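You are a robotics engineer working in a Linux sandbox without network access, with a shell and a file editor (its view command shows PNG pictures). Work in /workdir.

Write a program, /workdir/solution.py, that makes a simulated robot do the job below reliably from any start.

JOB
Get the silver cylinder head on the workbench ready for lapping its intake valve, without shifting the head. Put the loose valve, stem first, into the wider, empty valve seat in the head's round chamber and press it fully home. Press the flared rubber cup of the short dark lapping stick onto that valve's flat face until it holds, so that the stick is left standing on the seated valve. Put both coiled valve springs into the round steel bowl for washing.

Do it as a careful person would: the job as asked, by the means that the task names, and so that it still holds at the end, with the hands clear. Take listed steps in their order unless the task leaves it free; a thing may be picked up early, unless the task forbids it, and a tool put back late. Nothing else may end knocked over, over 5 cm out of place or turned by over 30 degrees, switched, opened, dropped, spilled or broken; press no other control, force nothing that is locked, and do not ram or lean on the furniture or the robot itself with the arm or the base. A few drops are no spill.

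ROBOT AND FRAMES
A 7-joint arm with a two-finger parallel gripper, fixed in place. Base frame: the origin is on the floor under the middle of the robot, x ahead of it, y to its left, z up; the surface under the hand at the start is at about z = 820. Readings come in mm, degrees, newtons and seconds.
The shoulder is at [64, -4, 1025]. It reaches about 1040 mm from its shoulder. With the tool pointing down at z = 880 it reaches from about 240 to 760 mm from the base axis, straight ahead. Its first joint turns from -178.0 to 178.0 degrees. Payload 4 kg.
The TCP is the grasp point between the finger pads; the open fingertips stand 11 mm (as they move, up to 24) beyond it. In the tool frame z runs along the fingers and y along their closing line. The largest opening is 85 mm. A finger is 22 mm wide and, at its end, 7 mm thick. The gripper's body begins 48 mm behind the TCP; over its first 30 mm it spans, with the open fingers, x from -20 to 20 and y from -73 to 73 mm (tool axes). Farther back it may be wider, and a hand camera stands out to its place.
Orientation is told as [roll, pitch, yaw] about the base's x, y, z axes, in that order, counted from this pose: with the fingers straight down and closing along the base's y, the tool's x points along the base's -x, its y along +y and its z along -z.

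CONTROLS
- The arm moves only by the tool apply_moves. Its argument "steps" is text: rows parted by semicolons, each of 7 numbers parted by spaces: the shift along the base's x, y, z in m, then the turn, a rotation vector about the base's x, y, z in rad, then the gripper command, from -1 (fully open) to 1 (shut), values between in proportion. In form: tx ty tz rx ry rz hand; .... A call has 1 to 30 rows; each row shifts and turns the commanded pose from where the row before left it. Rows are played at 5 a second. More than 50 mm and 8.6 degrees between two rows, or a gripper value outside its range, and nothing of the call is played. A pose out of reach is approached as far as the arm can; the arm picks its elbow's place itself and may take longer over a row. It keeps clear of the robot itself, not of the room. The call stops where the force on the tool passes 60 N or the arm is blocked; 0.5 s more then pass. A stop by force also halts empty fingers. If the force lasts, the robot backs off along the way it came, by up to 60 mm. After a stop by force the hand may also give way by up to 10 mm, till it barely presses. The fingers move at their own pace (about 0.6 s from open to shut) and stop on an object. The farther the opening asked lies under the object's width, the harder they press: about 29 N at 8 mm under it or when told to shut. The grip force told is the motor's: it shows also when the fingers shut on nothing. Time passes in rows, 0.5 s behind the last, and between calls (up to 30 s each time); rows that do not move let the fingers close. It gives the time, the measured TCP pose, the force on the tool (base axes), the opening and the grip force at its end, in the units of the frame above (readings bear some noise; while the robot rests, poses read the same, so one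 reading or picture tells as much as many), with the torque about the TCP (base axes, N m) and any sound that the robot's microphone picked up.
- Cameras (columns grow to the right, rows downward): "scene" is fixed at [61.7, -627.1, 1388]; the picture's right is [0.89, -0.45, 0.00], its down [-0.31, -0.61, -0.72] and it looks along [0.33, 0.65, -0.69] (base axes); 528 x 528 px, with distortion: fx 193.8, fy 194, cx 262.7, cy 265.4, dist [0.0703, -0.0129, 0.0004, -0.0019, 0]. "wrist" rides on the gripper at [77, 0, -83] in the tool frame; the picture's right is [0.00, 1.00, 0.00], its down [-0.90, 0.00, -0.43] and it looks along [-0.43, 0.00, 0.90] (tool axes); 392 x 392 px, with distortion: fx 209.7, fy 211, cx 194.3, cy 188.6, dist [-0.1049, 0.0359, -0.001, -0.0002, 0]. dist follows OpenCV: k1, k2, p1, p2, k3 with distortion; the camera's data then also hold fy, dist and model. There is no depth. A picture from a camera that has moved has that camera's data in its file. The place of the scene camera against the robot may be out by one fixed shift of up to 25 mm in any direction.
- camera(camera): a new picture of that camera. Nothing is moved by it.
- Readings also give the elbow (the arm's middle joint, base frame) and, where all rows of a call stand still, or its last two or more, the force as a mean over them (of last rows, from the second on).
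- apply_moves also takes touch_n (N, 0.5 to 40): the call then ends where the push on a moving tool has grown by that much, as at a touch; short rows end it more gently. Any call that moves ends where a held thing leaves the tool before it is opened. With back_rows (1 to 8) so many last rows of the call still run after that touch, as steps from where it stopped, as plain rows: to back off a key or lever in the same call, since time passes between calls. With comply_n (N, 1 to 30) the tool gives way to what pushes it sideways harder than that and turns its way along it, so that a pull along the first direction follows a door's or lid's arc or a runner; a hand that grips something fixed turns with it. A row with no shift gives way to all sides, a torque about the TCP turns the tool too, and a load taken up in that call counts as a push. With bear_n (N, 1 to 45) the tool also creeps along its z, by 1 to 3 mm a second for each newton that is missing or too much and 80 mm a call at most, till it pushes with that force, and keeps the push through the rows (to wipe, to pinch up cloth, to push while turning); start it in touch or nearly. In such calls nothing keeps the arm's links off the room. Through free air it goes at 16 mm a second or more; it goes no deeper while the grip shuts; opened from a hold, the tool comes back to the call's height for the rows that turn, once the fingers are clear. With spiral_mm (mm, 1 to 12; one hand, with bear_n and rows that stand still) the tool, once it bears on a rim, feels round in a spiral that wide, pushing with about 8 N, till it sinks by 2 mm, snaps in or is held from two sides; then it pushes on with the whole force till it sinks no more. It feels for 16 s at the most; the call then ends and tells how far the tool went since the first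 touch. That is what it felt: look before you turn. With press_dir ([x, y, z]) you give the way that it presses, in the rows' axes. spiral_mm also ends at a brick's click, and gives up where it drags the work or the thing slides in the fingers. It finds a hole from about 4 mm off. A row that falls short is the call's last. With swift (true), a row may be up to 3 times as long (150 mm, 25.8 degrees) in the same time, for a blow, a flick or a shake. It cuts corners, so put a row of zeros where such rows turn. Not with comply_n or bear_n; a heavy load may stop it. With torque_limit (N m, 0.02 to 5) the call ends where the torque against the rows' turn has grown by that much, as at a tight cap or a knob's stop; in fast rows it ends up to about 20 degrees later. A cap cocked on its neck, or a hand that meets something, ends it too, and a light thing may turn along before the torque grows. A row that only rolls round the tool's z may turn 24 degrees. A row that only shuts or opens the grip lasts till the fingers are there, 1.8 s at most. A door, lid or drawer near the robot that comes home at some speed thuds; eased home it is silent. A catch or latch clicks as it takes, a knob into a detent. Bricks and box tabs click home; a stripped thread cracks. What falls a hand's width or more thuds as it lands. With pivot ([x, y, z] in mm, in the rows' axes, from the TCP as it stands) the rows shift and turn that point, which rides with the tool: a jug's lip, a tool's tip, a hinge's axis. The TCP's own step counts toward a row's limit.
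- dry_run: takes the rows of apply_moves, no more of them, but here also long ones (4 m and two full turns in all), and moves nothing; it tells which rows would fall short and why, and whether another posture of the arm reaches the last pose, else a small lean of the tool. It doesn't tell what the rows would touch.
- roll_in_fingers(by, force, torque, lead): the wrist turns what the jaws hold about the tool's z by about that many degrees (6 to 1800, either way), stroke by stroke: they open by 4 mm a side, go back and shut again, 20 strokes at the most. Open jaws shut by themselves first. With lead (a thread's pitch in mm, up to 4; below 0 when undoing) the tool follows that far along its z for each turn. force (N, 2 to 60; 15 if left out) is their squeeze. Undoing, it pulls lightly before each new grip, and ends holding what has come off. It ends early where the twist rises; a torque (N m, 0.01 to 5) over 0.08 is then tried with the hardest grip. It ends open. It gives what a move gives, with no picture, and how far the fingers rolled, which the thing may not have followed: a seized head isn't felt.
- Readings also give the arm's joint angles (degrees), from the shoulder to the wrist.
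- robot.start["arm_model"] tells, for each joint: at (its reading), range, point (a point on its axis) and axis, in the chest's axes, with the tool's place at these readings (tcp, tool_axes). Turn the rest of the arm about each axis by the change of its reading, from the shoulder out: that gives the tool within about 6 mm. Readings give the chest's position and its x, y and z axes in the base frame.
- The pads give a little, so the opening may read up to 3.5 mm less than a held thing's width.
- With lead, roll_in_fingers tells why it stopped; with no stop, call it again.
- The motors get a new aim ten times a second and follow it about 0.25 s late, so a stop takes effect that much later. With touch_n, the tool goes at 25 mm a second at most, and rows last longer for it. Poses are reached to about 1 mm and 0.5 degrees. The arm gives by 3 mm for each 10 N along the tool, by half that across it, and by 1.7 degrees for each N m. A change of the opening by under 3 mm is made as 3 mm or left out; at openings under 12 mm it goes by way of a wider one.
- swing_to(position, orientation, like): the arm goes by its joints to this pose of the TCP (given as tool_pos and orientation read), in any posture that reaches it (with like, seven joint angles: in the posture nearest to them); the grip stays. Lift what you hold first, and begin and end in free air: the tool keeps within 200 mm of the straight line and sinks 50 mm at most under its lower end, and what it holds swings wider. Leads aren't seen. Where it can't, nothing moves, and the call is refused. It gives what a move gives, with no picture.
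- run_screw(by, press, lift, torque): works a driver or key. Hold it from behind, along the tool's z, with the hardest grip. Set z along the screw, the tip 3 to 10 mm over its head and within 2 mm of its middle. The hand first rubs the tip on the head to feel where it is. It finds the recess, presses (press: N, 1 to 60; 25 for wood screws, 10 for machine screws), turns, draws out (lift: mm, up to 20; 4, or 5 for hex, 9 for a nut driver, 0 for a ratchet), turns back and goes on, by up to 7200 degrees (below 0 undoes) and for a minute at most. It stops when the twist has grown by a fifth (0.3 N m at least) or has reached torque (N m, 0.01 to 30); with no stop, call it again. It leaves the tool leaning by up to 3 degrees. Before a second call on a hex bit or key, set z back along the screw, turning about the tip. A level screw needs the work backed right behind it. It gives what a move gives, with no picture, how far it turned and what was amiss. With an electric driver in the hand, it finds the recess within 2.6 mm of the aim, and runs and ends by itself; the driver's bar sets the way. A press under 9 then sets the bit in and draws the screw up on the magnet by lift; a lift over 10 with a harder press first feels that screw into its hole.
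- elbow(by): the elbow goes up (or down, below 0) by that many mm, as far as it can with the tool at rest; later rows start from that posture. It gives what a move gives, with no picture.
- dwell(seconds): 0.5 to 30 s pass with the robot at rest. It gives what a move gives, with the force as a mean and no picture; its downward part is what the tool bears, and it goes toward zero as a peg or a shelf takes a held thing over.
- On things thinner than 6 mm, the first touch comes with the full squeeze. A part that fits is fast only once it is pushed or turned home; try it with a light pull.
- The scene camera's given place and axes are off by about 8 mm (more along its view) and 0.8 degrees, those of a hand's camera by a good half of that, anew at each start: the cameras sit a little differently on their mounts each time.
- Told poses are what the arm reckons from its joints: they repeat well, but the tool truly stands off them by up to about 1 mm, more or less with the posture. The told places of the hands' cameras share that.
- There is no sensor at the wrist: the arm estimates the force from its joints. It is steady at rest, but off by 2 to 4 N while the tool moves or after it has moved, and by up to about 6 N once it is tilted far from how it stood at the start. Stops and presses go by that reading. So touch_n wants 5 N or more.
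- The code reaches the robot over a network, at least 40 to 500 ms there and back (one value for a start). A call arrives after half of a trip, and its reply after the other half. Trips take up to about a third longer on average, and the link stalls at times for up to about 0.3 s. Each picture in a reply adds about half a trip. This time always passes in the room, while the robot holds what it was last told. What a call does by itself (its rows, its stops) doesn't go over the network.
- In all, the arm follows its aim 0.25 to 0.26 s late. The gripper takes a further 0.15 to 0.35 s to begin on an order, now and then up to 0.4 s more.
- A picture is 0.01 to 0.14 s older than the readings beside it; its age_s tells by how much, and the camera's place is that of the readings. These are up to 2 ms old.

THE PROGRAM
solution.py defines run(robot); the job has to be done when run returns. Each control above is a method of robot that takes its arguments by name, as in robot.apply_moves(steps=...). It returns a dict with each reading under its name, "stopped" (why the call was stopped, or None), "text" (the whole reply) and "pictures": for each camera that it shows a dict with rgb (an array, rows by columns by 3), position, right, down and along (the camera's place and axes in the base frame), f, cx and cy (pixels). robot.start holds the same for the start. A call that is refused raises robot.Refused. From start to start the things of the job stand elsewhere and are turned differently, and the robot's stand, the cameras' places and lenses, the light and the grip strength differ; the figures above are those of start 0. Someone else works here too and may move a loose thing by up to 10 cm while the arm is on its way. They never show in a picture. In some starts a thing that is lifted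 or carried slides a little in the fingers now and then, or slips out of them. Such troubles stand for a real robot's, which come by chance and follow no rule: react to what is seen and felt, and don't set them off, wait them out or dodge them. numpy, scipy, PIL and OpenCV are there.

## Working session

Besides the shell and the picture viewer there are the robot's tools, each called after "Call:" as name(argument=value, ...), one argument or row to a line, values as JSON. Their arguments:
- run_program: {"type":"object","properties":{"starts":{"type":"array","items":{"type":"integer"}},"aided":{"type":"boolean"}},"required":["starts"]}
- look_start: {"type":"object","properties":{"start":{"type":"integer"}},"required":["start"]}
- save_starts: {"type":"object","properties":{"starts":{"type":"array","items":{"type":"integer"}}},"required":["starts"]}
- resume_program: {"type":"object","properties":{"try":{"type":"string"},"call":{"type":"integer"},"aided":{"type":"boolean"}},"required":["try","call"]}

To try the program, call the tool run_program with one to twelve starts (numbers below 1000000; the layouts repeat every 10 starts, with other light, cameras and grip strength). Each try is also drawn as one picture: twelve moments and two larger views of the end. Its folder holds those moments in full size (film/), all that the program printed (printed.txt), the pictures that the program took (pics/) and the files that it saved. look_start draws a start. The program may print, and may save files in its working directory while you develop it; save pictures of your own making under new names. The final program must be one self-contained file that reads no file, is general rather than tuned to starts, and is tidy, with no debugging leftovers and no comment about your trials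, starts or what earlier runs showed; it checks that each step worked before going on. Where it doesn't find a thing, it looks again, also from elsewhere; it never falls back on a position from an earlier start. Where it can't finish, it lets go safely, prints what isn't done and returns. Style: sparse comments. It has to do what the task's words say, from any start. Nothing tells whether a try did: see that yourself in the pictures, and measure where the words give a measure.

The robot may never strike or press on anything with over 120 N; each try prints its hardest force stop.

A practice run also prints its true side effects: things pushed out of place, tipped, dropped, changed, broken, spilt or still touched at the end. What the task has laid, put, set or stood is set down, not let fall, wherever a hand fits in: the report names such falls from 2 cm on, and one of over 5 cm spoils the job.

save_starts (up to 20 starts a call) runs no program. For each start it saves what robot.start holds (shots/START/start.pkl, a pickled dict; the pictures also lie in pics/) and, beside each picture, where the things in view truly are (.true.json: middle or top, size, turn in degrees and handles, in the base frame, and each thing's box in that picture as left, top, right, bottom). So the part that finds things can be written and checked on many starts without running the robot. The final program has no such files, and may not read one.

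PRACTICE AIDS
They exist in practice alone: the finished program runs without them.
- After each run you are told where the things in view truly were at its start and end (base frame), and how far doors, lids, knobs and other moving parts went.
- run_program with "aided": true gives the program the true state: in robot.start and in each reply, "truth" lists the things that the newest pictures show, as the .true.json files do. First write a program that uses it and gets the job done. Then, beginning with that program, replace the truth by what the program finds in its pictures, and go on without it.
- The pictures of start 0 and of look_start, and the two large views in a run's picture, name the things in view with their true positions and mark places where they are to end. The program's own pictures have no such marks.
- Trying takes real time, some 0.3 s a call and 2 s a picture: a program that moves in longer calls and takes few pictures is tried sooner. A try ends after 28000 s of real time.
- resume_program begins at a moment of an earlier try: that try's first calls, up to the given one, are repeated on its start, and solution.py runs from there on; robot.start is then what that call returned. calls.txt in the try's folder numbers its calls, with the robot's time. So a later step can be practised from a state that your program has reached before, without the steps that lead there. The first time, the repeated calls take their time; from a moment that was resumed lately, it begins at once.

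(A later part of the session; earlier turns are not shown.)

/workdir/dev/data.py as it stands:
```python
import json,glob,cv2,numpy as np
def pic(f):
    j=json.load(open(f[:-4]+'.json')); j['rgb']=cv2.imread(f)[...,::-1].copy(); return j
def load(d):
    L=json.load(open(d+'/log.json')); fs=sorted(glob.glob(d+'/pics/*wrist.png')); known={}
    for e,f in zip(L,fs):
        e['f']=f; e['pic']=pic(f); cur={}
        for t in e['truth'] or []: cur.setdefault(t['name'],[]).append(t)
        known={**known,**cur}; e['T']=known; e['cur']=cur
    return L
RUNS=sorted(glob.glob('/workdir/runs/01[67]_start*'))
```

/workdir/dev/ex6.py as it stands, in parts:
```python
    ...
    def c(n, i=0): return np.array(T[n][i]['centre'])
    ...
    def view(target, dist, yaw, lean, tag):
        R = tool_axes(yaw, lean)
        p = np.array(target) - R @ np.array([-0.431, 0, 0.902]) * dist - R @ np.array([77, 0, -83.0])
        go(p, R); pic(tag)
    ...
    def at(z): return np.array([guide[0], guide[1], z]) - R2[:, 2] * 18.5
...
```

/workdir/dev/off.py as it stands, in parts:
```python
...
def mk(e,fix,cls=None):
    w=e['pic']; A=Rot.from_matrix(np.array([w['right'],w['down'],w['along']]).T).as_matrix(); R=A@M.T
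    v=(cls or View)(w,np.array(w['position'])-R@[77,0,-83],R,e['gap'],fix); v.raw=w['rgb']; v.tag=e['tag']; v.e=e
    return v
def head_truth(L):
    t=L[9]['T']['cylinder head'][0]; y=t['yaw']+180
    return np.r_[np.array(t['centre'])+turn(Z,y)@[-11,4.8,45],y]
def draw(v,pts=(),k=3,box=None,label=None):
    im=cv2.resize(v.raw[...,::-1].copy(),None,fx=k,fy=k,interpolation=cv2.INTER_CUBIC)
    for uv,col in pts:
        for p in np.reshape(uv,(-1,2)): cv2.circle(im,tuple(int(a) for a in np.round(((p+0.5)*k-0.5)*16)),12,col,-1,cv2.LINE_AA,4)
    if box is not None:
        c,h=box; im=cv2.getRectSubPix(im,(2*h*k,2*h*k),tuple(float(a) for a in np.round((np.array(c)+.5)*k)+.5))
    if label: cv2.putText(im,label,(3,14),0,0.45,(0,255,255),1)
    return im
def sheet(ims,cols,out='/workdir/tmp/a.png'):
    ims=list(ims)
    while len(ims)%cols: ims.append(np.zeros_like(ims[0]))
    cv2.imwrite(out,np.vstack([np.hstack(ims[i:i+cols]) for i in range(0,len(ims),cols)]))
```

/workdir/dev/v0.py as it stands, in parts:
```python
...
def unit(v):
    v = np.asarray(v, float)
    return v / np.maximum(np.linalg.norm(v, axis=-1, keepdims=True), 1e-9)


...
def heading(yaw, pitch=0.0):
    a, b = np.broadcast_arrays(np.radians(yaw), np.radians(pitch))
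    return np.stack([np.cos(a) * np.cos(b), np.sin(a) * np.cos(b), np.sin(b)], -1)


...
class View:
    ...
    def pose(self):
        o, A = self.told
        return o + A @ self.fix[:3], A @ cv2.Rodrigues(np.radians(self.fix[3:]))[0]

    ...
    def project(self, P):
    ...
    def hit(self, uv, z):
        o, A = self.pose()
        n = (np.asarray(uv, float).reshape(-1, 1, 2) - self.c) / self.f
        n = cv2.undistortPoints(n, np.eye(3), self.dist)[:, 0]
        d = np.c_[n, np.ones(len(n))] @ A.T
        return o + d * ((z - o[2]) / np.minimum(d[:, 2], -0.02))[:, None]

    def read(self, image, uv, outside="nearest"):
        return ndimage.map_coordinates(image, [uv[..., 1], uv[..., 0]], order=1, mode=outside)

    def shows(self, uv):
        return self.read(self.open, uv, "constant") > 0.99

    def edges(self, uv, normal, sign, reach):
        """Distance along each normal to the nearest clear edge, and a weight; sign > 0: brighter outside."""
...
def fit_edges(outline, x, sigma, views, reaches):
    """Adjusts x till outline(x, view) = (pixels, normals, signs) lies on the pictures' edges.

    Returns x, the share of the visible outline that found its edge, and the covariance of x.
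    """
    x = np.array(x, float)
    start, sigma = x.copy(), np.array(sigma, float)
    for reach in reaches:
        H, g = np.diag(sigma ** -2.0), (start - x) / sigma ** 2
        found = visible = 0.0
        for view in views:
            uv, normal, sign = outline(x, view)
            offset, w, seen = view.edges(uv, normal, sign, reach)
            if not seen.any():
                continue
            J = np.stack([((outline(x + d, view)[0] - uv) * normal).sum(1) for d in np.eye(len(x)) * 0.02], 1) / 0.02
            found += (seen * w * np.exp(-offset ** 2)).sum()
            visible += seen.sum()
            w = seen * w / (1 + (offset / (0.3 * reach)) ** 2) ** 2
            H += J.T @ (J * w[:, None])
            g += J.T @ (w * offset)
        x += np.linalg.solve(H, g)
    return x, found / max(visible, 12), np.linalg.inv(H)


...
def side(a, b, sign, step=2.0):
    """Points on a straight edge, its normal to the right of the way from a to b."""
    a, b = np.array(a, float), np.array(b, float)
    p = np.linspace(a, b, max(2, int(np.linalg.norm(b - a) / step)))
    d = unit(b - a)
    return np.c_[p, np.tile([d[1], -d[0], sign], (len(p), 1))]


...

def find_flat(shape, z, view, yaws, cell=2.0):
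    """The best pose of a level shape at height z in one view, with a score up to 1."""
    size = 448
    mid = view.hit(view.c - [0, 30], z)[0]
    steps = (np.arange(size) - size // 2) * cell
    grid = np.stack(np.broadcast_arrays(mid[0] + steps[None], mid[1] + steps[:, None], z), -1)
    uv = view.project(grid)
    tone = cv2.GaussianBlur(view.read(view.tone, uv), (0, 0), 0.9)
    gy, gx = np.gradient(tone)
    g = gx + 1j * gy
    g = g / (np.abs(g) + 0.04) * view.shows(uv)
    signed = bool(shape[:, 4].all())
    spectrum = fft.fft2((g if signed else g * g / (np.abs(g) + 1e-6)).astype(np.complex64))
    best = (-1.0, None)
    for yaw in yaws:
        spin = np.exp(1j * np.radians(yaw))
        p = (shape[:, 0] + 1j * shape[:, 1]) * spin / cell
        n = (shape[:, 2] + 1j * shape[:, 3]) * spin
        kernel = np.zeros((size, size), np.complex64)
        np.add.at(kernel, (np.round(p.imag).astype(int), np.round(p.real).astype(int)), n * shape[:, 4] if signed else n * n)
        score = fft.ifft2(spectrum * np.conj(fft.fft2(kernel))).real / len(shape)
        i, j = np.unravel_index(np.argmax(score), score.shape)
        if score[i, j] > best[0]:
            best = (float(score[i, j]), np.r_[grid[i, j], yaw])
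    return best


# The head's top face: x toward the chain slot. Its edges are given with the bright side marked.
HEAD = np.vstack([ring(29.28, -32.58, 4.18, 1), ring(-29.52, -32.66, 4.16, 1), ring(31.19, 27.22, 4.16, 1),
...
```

View /workdir/tmp/a.png

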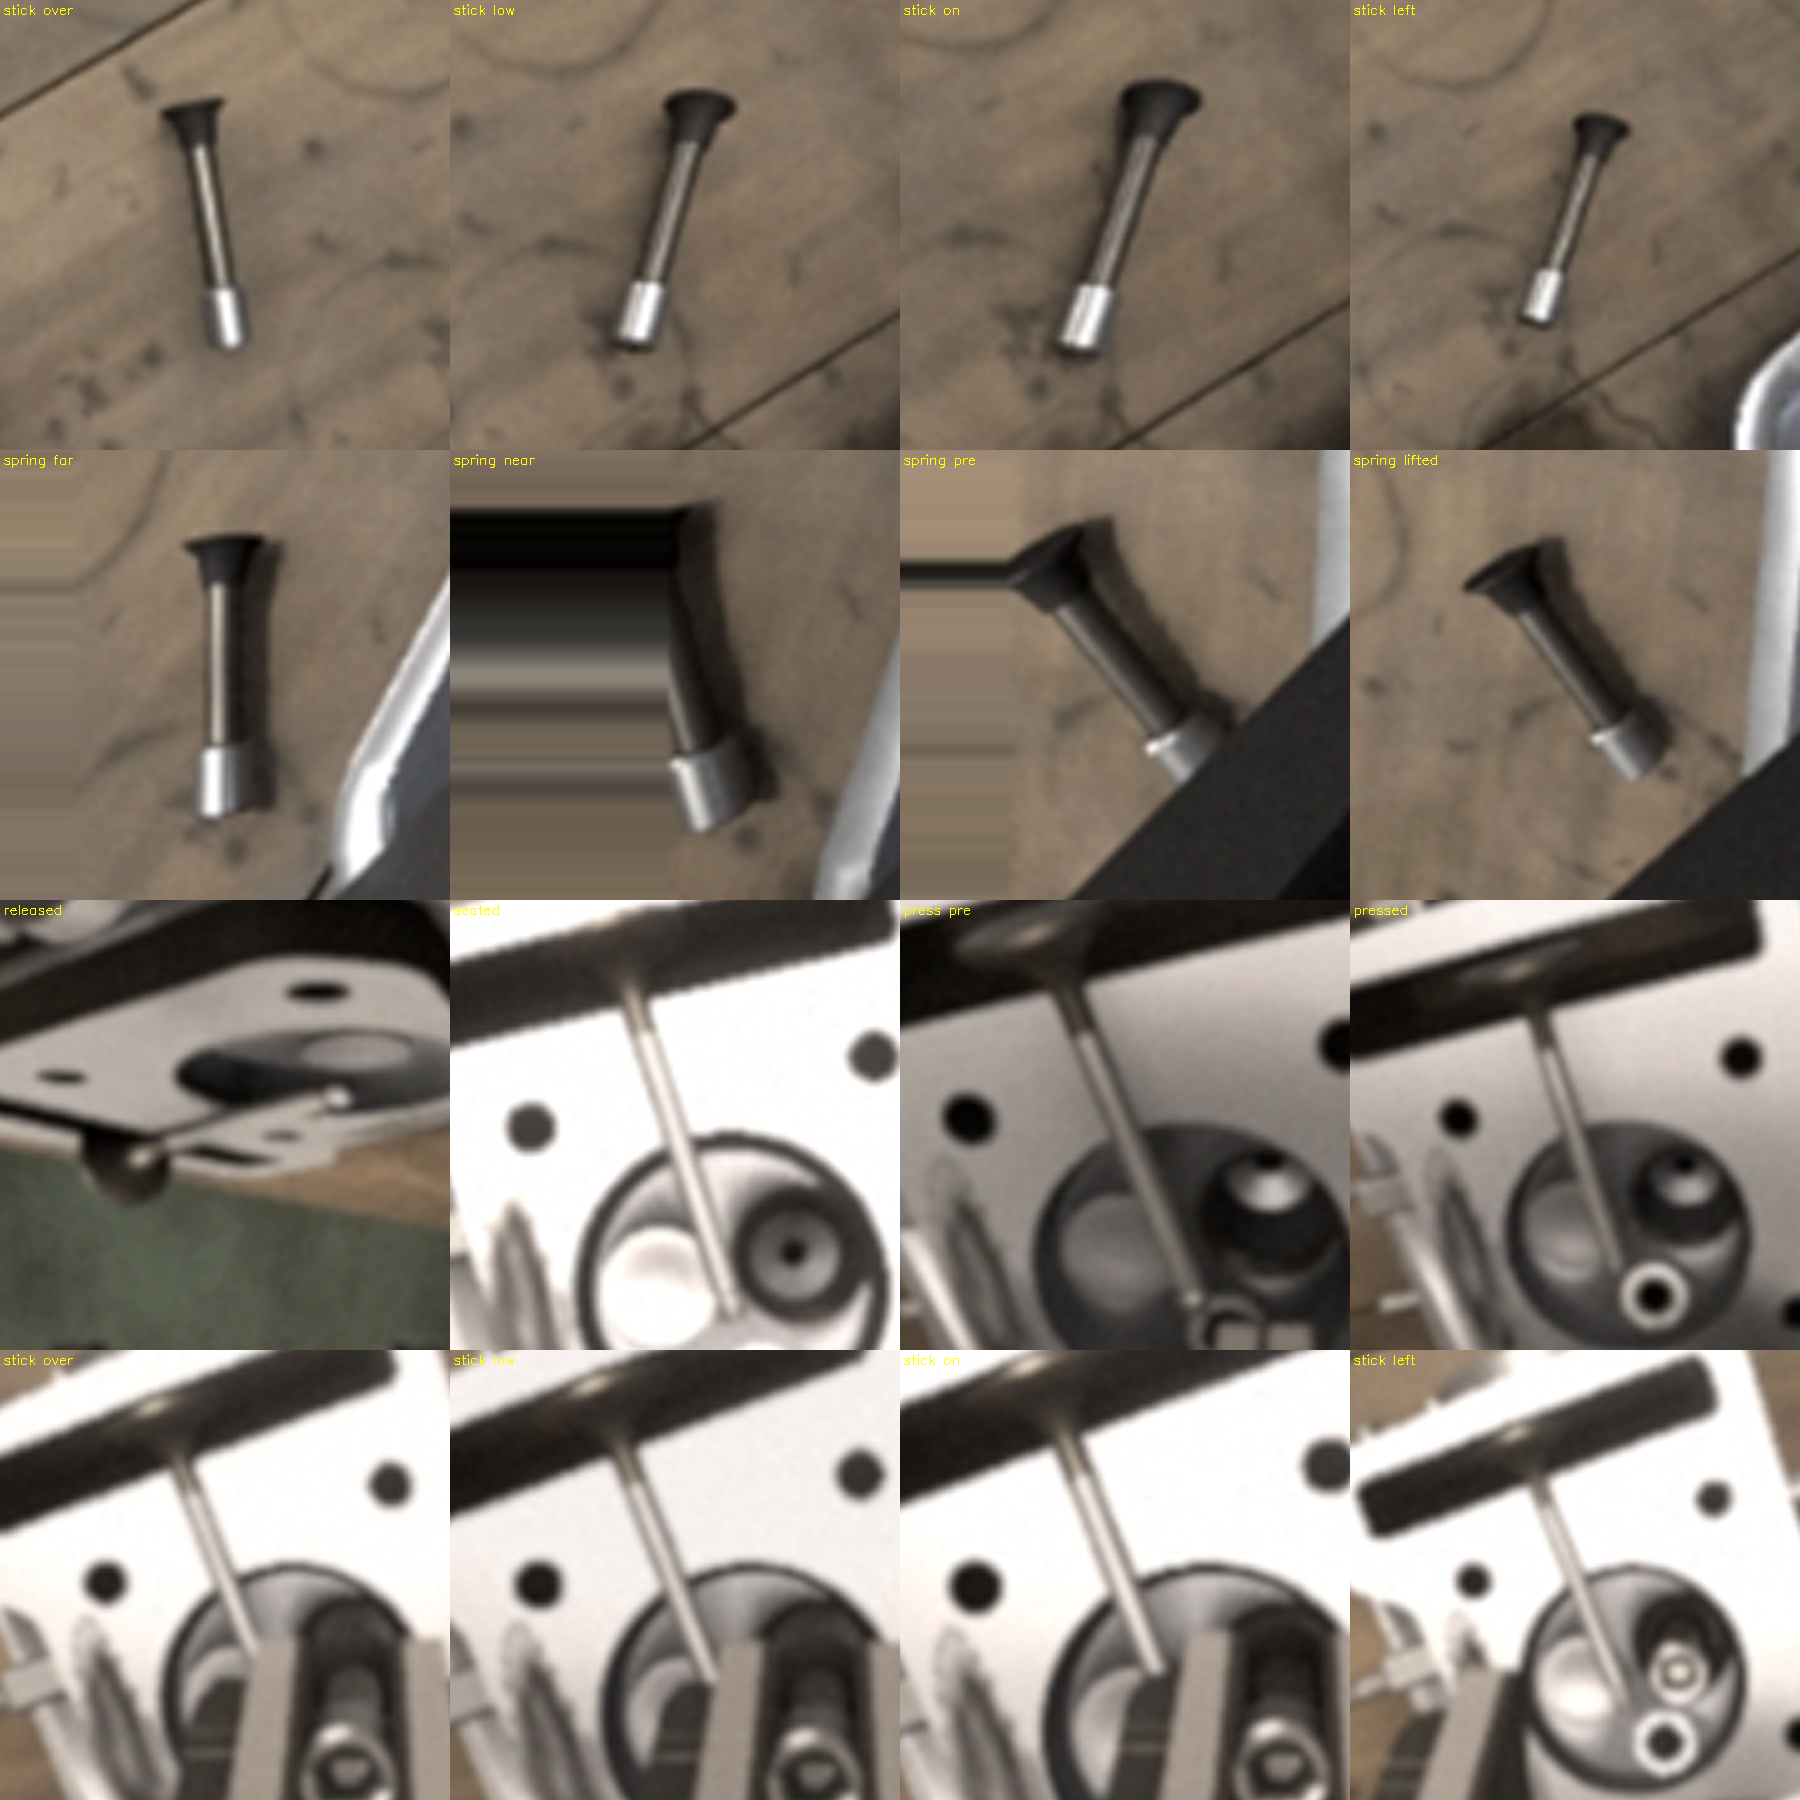

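```bash
cd /workdir && python - <<'EOF'
import re
s=open('dev/v0.py').read()
a=s.index('def find_flat'); b=s.index("# The head's top face")
s=s[:a]+'''def find_flat(shape, z, view, yaws, cell=2.0, count=1, near=None, size=448):
    """The best (score, pose) of a level shape at height z in one view."""
    mid = view.hit(view.c - [0, 30], z)[0] if near is None else near
    steps = (np.arange(size) - size // 2) * cell
    grid = np.stack(np.broadcast_arrays(mid[0] + steps[None], mid[1] + steps[:, None], z), -1)
    uv = view.project(grid)
    gy, gx = np.gradient(cv2.GaussianBlur(view.read(view.tone, uv), (0, 0), 0.9))
    g = gx + 1j * gy
    g = g / (np.abs(g) + 0.04) * view.shows(uv)
    signed = bool(shape[:, 4].all())
    spectrum = fft.fft2((g if signed else g * g / (np.abs(g) + 1e-6)).astype(np.complex64))
    best, angle = np.full((size, size), -1.0, np.float32), np.zeros((size, size))
    for yaw in yaws:
        spin = np.exp(1j * np.radians(yaw))
        p = (shape[:, 0] + 1j * shape[:, 1]) * spin / cell
        n = (shape[:, 2] + 1j * shape[:, 3]) * spin
        kernel = np.zeros((size, size), np.complex64)
        np.add.at(kernel, (np.round(p.imag).astype(int), np.round(p.real).astype(int)), n * shape[:, 4] if signed else n * n)
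        score = fft.ifft2(spectrum * np.conj(fft.fft2(kernel))).real / len(shape)
        angle[score > best] = yaw
        best = np.maximum(best, score)
    i, j = np.nonzero((best == cv2.dilate(best, np.ones((11, 11)))) & (best > 0.15))
    return [(float(best[i[k], j[k]]), np.r_[grid[i[k], j[k]], angle[i[k], j[k]]]) for k in np.argsort(-best[i, j])[:count]]


class Body:
    """A turned part, given by its profile: (distance from its top end, radius, edge sign from there on)."""

    def __init__(self, profile, face=None):
        self.s, self.r, signs = np.array(profile, float).T
        self.length, self.face = self.s[-1], face
        pts = np.c_[self.s, self.r]
        normals = np.r_[[[-1, 0]], unit(np.diff(pts, axis=0))[:, ::-1] * [-1, 1], [[1, 0]]]
        sides, rims = [], []
        for i, (p, n) in enumerate(zip(pts, normals[1:])):
            before = normals[i]
            if before[0] * n[1] - before[1] * n[0] < -0.3:
                count = int(max(12, 4 * p[1]))
                rims += [(*p, *unit(before + n), signs[i], a) for a in (np.arange(count) + 0.5) * 2 * np.pi / count]
            if n[1] > 0.2:
                count = int(max(1, np.linalg.norm(pts[i + 1] - p) / 1.5))
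                sides += [(*(p + (pts[i + 1] - p) * (k + 0.5) / count), *n, signs[i], hand) for k in range(count) for hand in (-1, 1)]
        self.sides, self.rims = np.array(sides), np.array(rims)

    def outline(self, top, axis, view):
        """Pixels, normals and edge signs of the outline; the sign is nan where it is hidden."""
        eye = view.pose()[0]
        level = (eye - top) @ axis
        away = top + level * axis - eye
        D = max(np.linalg.norm(away), 1e-3)
        w = away / D
        n = np.cross(axis, w)
        s, r, ns, nr, sign, _ = np.r_[self.sides, self.rims].T
        k = len(self.sides)
        sin = (-ns[:k] * (s[:k] - level) / nr[:k] - r[:k]) / D
        keep = np.r_[np.abs(sin) < 0.95, np.ones(len(self.rims), bool)]
        sin = np.clip(sin, -1, 1)
        cos = np.r_[self.sides[:, 5] * np.sqrt(1 - sin ** 2), np.cos(self.rims[:, 5])]
        out = cos[:, None] * n + np.r_[sin, np.sin(self.rims[:, 5])][:, None] * w
        P = top + s[:, None] * axis + r[:, None] * out
        ray = unit(P - eye)
        N = ns[:, None] * axis + nr[:, None] * out
        across = unit(np.cross(np.cross(axis, out[k:]), ray[k:]))
        N[k:] = across * np.sign((across * N[k:]).sum(1))[:, None]
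        t = np.r_[-np.geomspace(70, 0.6, 20), np.geomspace(0.6, 70, 20)]
        q = (P + 0.2 * N - top)[:, None] + t[:, None] * ray[:, None]
        along = q @ axis
        keep &= ((q * q).sum(2) - along ** 2 >= np.interp(along, self.s, self.r, 0, 0) ** 2 - 1e-6).all(1)
        if self.face is not None and level < -10:
            face = (s == 0) & (np.arange(len(s)) >= k)
            N[face] *= np.sign((N[face] * out[face]).sum(1))[:, None]
            keep, sign = keep | face, np.where(face, self.face, sign)
        uv = view.project(P)
        return uv, unit(view.project(P + 0.3 * N) - uv), np.where(keep, sign, np.nan)

    def footprint(self):
        """The outline seen from above when it lies along x, centred."""
        s, r, ns, nr, sign, hand = self.sides.T
        ends = [side((0, self.r[0] - 1), (0, 1 - self.r[0]), sign[0], 1.5),
                side((self.length, 1 - self.r[-1]), (self.length, self.r[-1] - 1), sign[-1], 1.5)]
        shape = np.vstack([np.c_[s, r * hand, ns, nr * hand, sign]] + ends)
        return shape[np.abs(shape[:, 4]) == 1] - [self.length / 2, 0, 0, 0, 0]


'''+s[b:]
s=s.replace("offset, w, seen = view.edges(uv, normal, sign, reach)\n","offset, w, seen = view.edges(uv, normal, np.nan_to_num(sign), reach)\n            seen &= ~np.isnan(sign)\n")
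s+='''
VALVE = Body([(0, 12.5, 1), (1.2, 12.5, 1), (3.2, 10.4, 1), (4.2, 7.5, 1), (5.5, 5, 1), (7.5, 3.6, 1), (11, 2.8, 1),
              (18.5, 2.5, -1), (68, 2.3, -1)])
STICK_PROFILE = [(0, 6), (17, 6), (17.1, 3.7), (54.9, 3.7), (55, 4.8), (61.5, 6), (65, 9), (66, 9)]
STICK = Body([(s, r, 1) for s, r in STICK_PROFILE], face=-1)
STICK_LYING = Body([(s, r, 1 if s > 17 else -1) for s, r in STICK_PROFILE])
SPRING = Body([(0, 10.5, 1), (36, 10.5, 1)])
'''
open('dev/v0.py','w').write(s)
EOF
cat > tmp/t7.py <<'EOF'
import sys; sys.path.insert(0,'/workdir/dev')
from off import *
cal=json.load(open('tmp/cal1.json')); ims=[]
def show(v,body,top,ax,q,k=5,h=40):
    uv,n,s=body.outline(top,ax,v); ok=~np.isnan(s); return draw(v,[(uv[ok&(s>0)],(0,0,255)),(uv[ok&(s<0)],(255,0,0)),(uv[ok&(s==0)],(0,255,0))],k,(v.project(top+ax*body.length/2),h),'%s %.2f'%(v.tag,q))
for ri,run in enumerate(RUNS):
    L=load(run); x=np.array(cal[run]); fix=x[4:10]; T=head_truth(L); d=x[:3]-T[:3]; z=x[2]-90; out=[]
    for e in L[:14]:
        v=mk(e,fix); t=L[9]['T']['intake valve'][0]; c=np.array(t['centre'])+d
        if not v.shows(v.project(c)[None])[0]: continue
        f=lambda y:(np.r_[y[:2],z+12.4],heading(y[2],-8.4))
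        y0=np.r_[(c-34*heading(T[3]-20))[:2],T[3]-20]
        y,q,cov=fit_edges(lambda y,v:VALVE.outline(*f(y),v),y0,[5,5,10],[v],(3,2,2))
        out.append('%.2f'%q+str((y-y0).round(1)))
        if ri==1 and e['tag'] in('survey','head','valve pre'): ims.append(show(v,VALVE,*f(y),q))
    print('valve',run[-7:],*out[-6:]); out=[]
    for e in L[:10]+[e for e in L if e['tag'] in('stick far','stick near','stick pre','stick at')]:
        v=mk(e,fix); t=L[9]['T']['lapping stick'][0]; c=np.array(t['centre'])+d
        if not v.shows(v.project(c)[None])[0]: continue
        f=lambda y:(np.r_[y[:2],z+66],-Z)
        y,q,cov=fit_edges(lambda y,v:STICK.outline(*f(y),v),c[:2],[5,5],[v],(3,2,2))
        out.append('%.2f'%q+str((y-c[:2]).round(1)))
        if ri==4 and e['tag'][0] in 's' or ri==4 and len(out)==3: ims.append(show(v,STICK,*f(y),q))
    print('stick',run[-7:],*out); out=[]
    for e in L[:5]+[e for e in L if e['tag'] in('spring far','spring near','spring pre','spring at')][:4]:
      for t in e['cur'].get('valve spring',[]):
        v=mk(e,fix); c=np.array(t['centre'])+d
        if not v.shows(v.project(c)[None])[0]: continue
        f=lambda y:(np.r_[y[:2],z+38],-Z)
        y,q,cov=fit_edges(lambda y,v:SPRING.outline(*f(y),v),c[:2],[5,5],[v],(3,2,2))
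        out.append('%.2f'%q+str((y-c[:2]).round(1)))
        if ri==3: ims.append(show(v,SPRING,*f(y),q))
    print('spring',run[-7:],*out); out=[]
sheet(ims[:25],5)
EOF
python tmp/t7.py
```

```text
valve _start0 0.52[-0.6  1.7 -2.1] 0.35[-0.9  1.3 -0.6] 0.42[-0.5  0.8 -0.7] 0.34[-0.1  0.8 -0.3] 0.45[-0.   0.8 -0.2] 0.26[ 0.2  0.7 -0.2]
stick _start0 0.70[ 0.3 -0.6] 0.69[-2.   0.3] 0.66[-1.6 -0.3] 0.73[-1.7  0.1] 0.68[-2.   0.3] 0.86[-1.6  0.3] 0.70[-0.3 -0.2] 0.72[ 0.1 -0.2] 0.52[-0.4  0.2] 0.44[-0.2  0.2]
spring _start0 0.78[-1.6  0.4] 0.78[-1.5  0.4] 0.73[-0.3 -0.2] 0.80[-0.9 -0.4] 0.73[-0.6 -0. ] 0.63[-0.7 -0.3] 0.56[-0.7  0.7] 0.54[-0.3  0.2] 0.47[-0.3  0.4] 0.48[-0.2  0.1]
valve _start3 0.58[-1.3  0.8 -2.1] 0.52[-1.   0.3 -0.3] 0.58[-1.1 -0.1 -0.1] 0.44[-0.5 -0.2  0.5] 0.53[-0.5 -0.3  0.4] 0.30[-0.6 -0.3  0.4]
stick _start3 0.91[-0.1 -0.3] 0.93[-1.8 -0.8] 0.84[-1.4 -0.4] 0.78[-1.3 -0.3] 0.77[-1.3  0.1] 0.93[-0.7 -0.6] 0.80[-0.4 -0.6] 0.79[-0.3 -0.5] 0.58[-0.6 -0.3] 0.50[-0.5 -0.3]
spring _start3 0.69[-0.5  0.3] 0.84[ 0.4 -1.4] 0.75[-0.6 -0.7] 0.85[-0.5 -1.6] 0.88[-1.4 -0.4] 0.86[-1.  -1.3] 0.76[-1.6 -0.8] 0.84[-0.9 -1.1] 0.85[-0.5 -0.6] 0.90[-0.1 -1.5] 0.72[-0.8 -0.7] 0.74[-0.6 -1.4] 0.52[-1.3 -1.5] 0.67[-0.5 -1.1] 0.25[-0.2  0.1]
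valve start21 0.54[-0.8  0.5 -0.7] 0.48[-0.6  0.3 -0.8] 0.50[ 0.3 -0.2 -0.5] 0.39[ 0.3 -0.3 -0.5] 0.40[ 0.1 -0.4 -0.7] 0.29[-0.2  0.1 -1.5]
stick start21 0.77[ 0.1 -1.1] 0.81[-0.6 -1.1] 0.88[ 0.3 -1.1] 0.80[-1.1 -1.4] 0.78[-0.4 -1.9] 0.91[-0.7 -0.7] 0.77[ 0.3 -1.2] 0.71[ 0.1 -1.3] 0.63[-0.5 -0.6] 0.47[-0.3 -0.4]
spring start21 0.79[-1.2 -0.5] 0.82[-0.6 -0.9] 0.83[-0.5 -0.8] 0.73[ 0.1 -0.9] 0.64[ 0.  -0.1] 0.78[-0.3 -1.9] 0.68[-0.1 -1.8] 0.68[-0.1 -1.6] 0.66[-0.5 -1.3] 0.54[-0.4 -0.7] 0.52[-0.1 -0.4] 0.46[-0.2 -1. ] 0.45[ 0.  -0.6]
valve start22 0.60[-0.1 -0.8 -1.1] 0.52[-0.9 -0.7 -0.9] 0.58[-0.2 -0.1 -0.6] 0.45[-0.1 -0.2 -0.3] 0.51[-0.3 -0.5 -0.2] 0.34[-0.4 -0.  -0.5]
stick start22 0.83[ 1.7 -3.1] 0.84[-0.4 -1.8] 0.89[ 0.8 -1.7] 0.85[-1.3 -1.9] 0.80[-1.2 -1.3] 0.89[ 0.5 -2. ] 0.90[-1.4 -2. ] 0.76[-0.4 -0.5] 0.76[-0.4 -0.5] 0.58[-0.7 -0.5] 0.49[-0.4 -0.3]
spring start22 0.59[-2.3 -1.6] 0.84[-0.5 -3.2] 0.85[-1.7 -1.5] 0.86[-2.1 -0.7] 0.83[-1. -1.] 0.78[-0.9 -0.9] 0.61[-0.3 -0.8] 0.66[-0.1 -0.1] 0.73[ 0.1 -0.6] 0.73[-0.3 -0.3] 0.50[-0.3 -0.8] 0.61[-0.8 -0.4] 0.68[-1.4 -0.5] 0.65[-1.1  0. ] 0.45[-1.1 -0.1] 0.44[-1.1  0.1]
valve start24 0.59[ 0.4  0.9 -0.8] 0.42[ 0.4  0.5 -1.3] 0.58[-0.5  0.3  0.1] 0.45[-0.2  0.7 -1.3] 0.55[-0.2  1.  -1.8] 0.35[-0.3  0.6 -1.4]
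stick start24 0.91[1.7 0.9] 0.76[0.5 1.6] 0.81[-1.5  1.8] 0.83[0.1 1.6] 0.82[0.3 1.2] 0.93[-0.2  0.8] 0.91[-0.2  1.8] 0.81[-0.4  0.1] 0.75[-0.5  0.4] 0.61[-0.6  0.2] 0.52[-0.5  0.3]
spring start24 0.75[0.1 0.5] 0.77[-0.6  0.5] 0.90[ 2.1 -0.5] 0.89[1.9 0.1] 0.85[0.1 0.2] 0.91[-0.   0.1] 0.85[0.9 0.3] 0.79[0.4 0.1] 0.69[-0.3  0.4] 0.76[-0.5  0.4] 0.72[-0.5  0.7] 0.72[-0.5  0.3] 0.57[-0.6  0.9] 0.46[-0.5  1.1]
valve start25 0.53[ 0.6  1.4 -1.8] 0.39[ 0.1  0.6 -1.7] 0.43[-0.4  0.6 -0.9] 0.40[-0.2  0.4 -1.4] 0.44[ 0.1  0.7 -1.7] 0.24[ 0.3  0.7 -1.6]
stick start25 0.73[-1.   1.3] 0.72[-1.9  1.9] 0.74[-0.5  1.5] 0.71[-0.4  2.1] 0.89[-0.4  1.5] 0.77[-0.4 -0. ] 0.72[0.  0.1] 0.57[-0.1 -0.1] 0.46[-0.2  0. ]
spring start25 0.81[-0.4  0.6] 0.71[-0.3  0.5] 0.83[-0.2 -1.1] 0.79[-0.2 -0.1] 0.82[-0.2  0.3] 0.78[ 0.3 -0.5] 0.75[ 0.1 -0.8] 0.66[-0.   0.1] 0.60[-0.4  0.2] 0.60[-0.5  0.7] 0.55[-0.2 -0.2] 0.41[-0.7  0.4] 0.41[-0.6  0. ]
valve start26 0.45[ 1.2  0.8 -1.3] 0.33[ 0.8  0.1 -1. ] 0.37[-0.2  0.2 -0.1] 0.26[-0.2  0.1 -1. ] 0.34[ 0.1  0.5 -1.3] 0.21[-0.2  0.1 -0.9]
stick start26 0.56[1.8 0.8] 0.51[0.5 0.5] 0.50[-1.2  2. ] 0.57[0.5 1.2] 0.53[1.3 1.1] 0.59[-0.1  0. ] 0.58[0.1 0.1] 0.47[-0.3  0. ] 0.38[0.  0.1]
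spring start26 0.65[0.5 1.9] 0.55[ 2.3 -2.5] 0.68[ 1.2 -3.2] 0.61[-0.2 -0.3] 0.66[-0.2 -0.1] 0.54[ 0.7 -0.8] 0.53[-0.1 -1.3] 0.33[ 0.1 -0.1] 0.33[-0.4 -0.5] 0.43[-0.6  0.5] 0.35[-0.2 -0.2] 0.31[-0.3  0.4] 0.31[-0.1 -0.1]
valve start27 0.56[-0.2  1.1 -0.8] 0.44[-0.4  1.2 -0.7] 0.48[-0.2  0.7 -1.1] 0.37[-0.1  0.5 -1.6] 0.41[-0.2  0.5  0.1] 0.26[-0.2  0.8  0.1]
stick start27 0.74[-0.4  0.2] 0.76[-0.5 -0.2] 0.77[-1.   0.3] 0.76[-0.7  0.5] 0.89[-0.6 -0.2] 0.70[-0.1 -0.1] 0.69[-0.3  0. ] 0.60[-0.5  0.3] 0.51[-0.3  0.1]
spring start27 0.83[-0.3 -0. ] 0.86[-0.3  0. ] 0.77[ 0.2 -0.5] 0.79[-0.3 -0.2] 0.76[-0.4 -0. ] 0.66[-0.3 -0. ] 0.57[-0.6  0.4] 0.58[-0.2 -0.2] 0.43[-0.5  0.4] 0.48[-0.3  0. ]
valve start29 0.56[ 1.8 -0.3 -0.9] 0.45[ 0.7  1.8 -0.8] 0.48[1.6 0.6 0.2] 0.37[0.3 0.1 0.2] 0.48[ 0.1 -0.2  0.2] 0.30[-0.4 -0.2  0.1]
stick start29 0.47[-5.7 -1.1] 0.75[1.4 2. ] 0.80[0.9 1.5] 0.81[-0.1  0.8] 0.75[1.3 1.7] 0.88[1.  0.1] 0.85[-1.9  1.5] 0.69[0.4 0.3] 0.62[-1.1 -0.4] 0.62[-0.1 -0.3] 0.55[-0.4 -0.8]
spring start29 0.83[2.8 3.2] 0.78[2.  3.6] 0.79[2.2 0.8] 0.79[1.9 1.1] 0.67[0.6 0.3] 0.70[0.6 0.1] 0.78[ 0.8 -0.4] 0.77[ 0.3 -0.6] 0.71[0.  0.1] 0.65[-0.1  0.1] 0.54[-0.5 -0.2] 0.55[-0.2 -0.2] 0.33[-0.6 -0. ] 0.35[-1.5  0.6]
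valve start33 0.52[-1.2 -0.1 -1.3] 0.36[-1.1 -0.1 -1. ] 0.39[-0.8 -0.2 -0.4] 0.35[-0.9 -0.1 -0.5] 0.38[-0.8  0.  -0.3] 0.24[-0.7  0.   0. ]
stick start33 0.74[ 0.2 -0.6] 0.62[-0.5 -0.7] 0.60[ 0.1 -0.4] 0.63[-0.5 -0.8] 0.74[-0.2 -0.7] 0.60[ 0.1 -0.4] 0.64[ 0.  -0.3] 0.53[-0.5 -0.4] 0.43[-0.4 -0.2]
spring start33 0.68[-0.2 -1.3] 0.69[-0.2 -1.7] 0.58[-0.1 -1.2] 0.56[-0.8 -1.4] 0.52[-0.3 -0.8] 0.51[-0.4  0.1] 0.62[ 0.2 -0.5] 0.47[ 0.6 -1.3] 0.49[-0.8 -0.3] 0.42[-0.9  0.4] 0.61[-1.1  0.3] 0.39[-0.7 -0. ]
```

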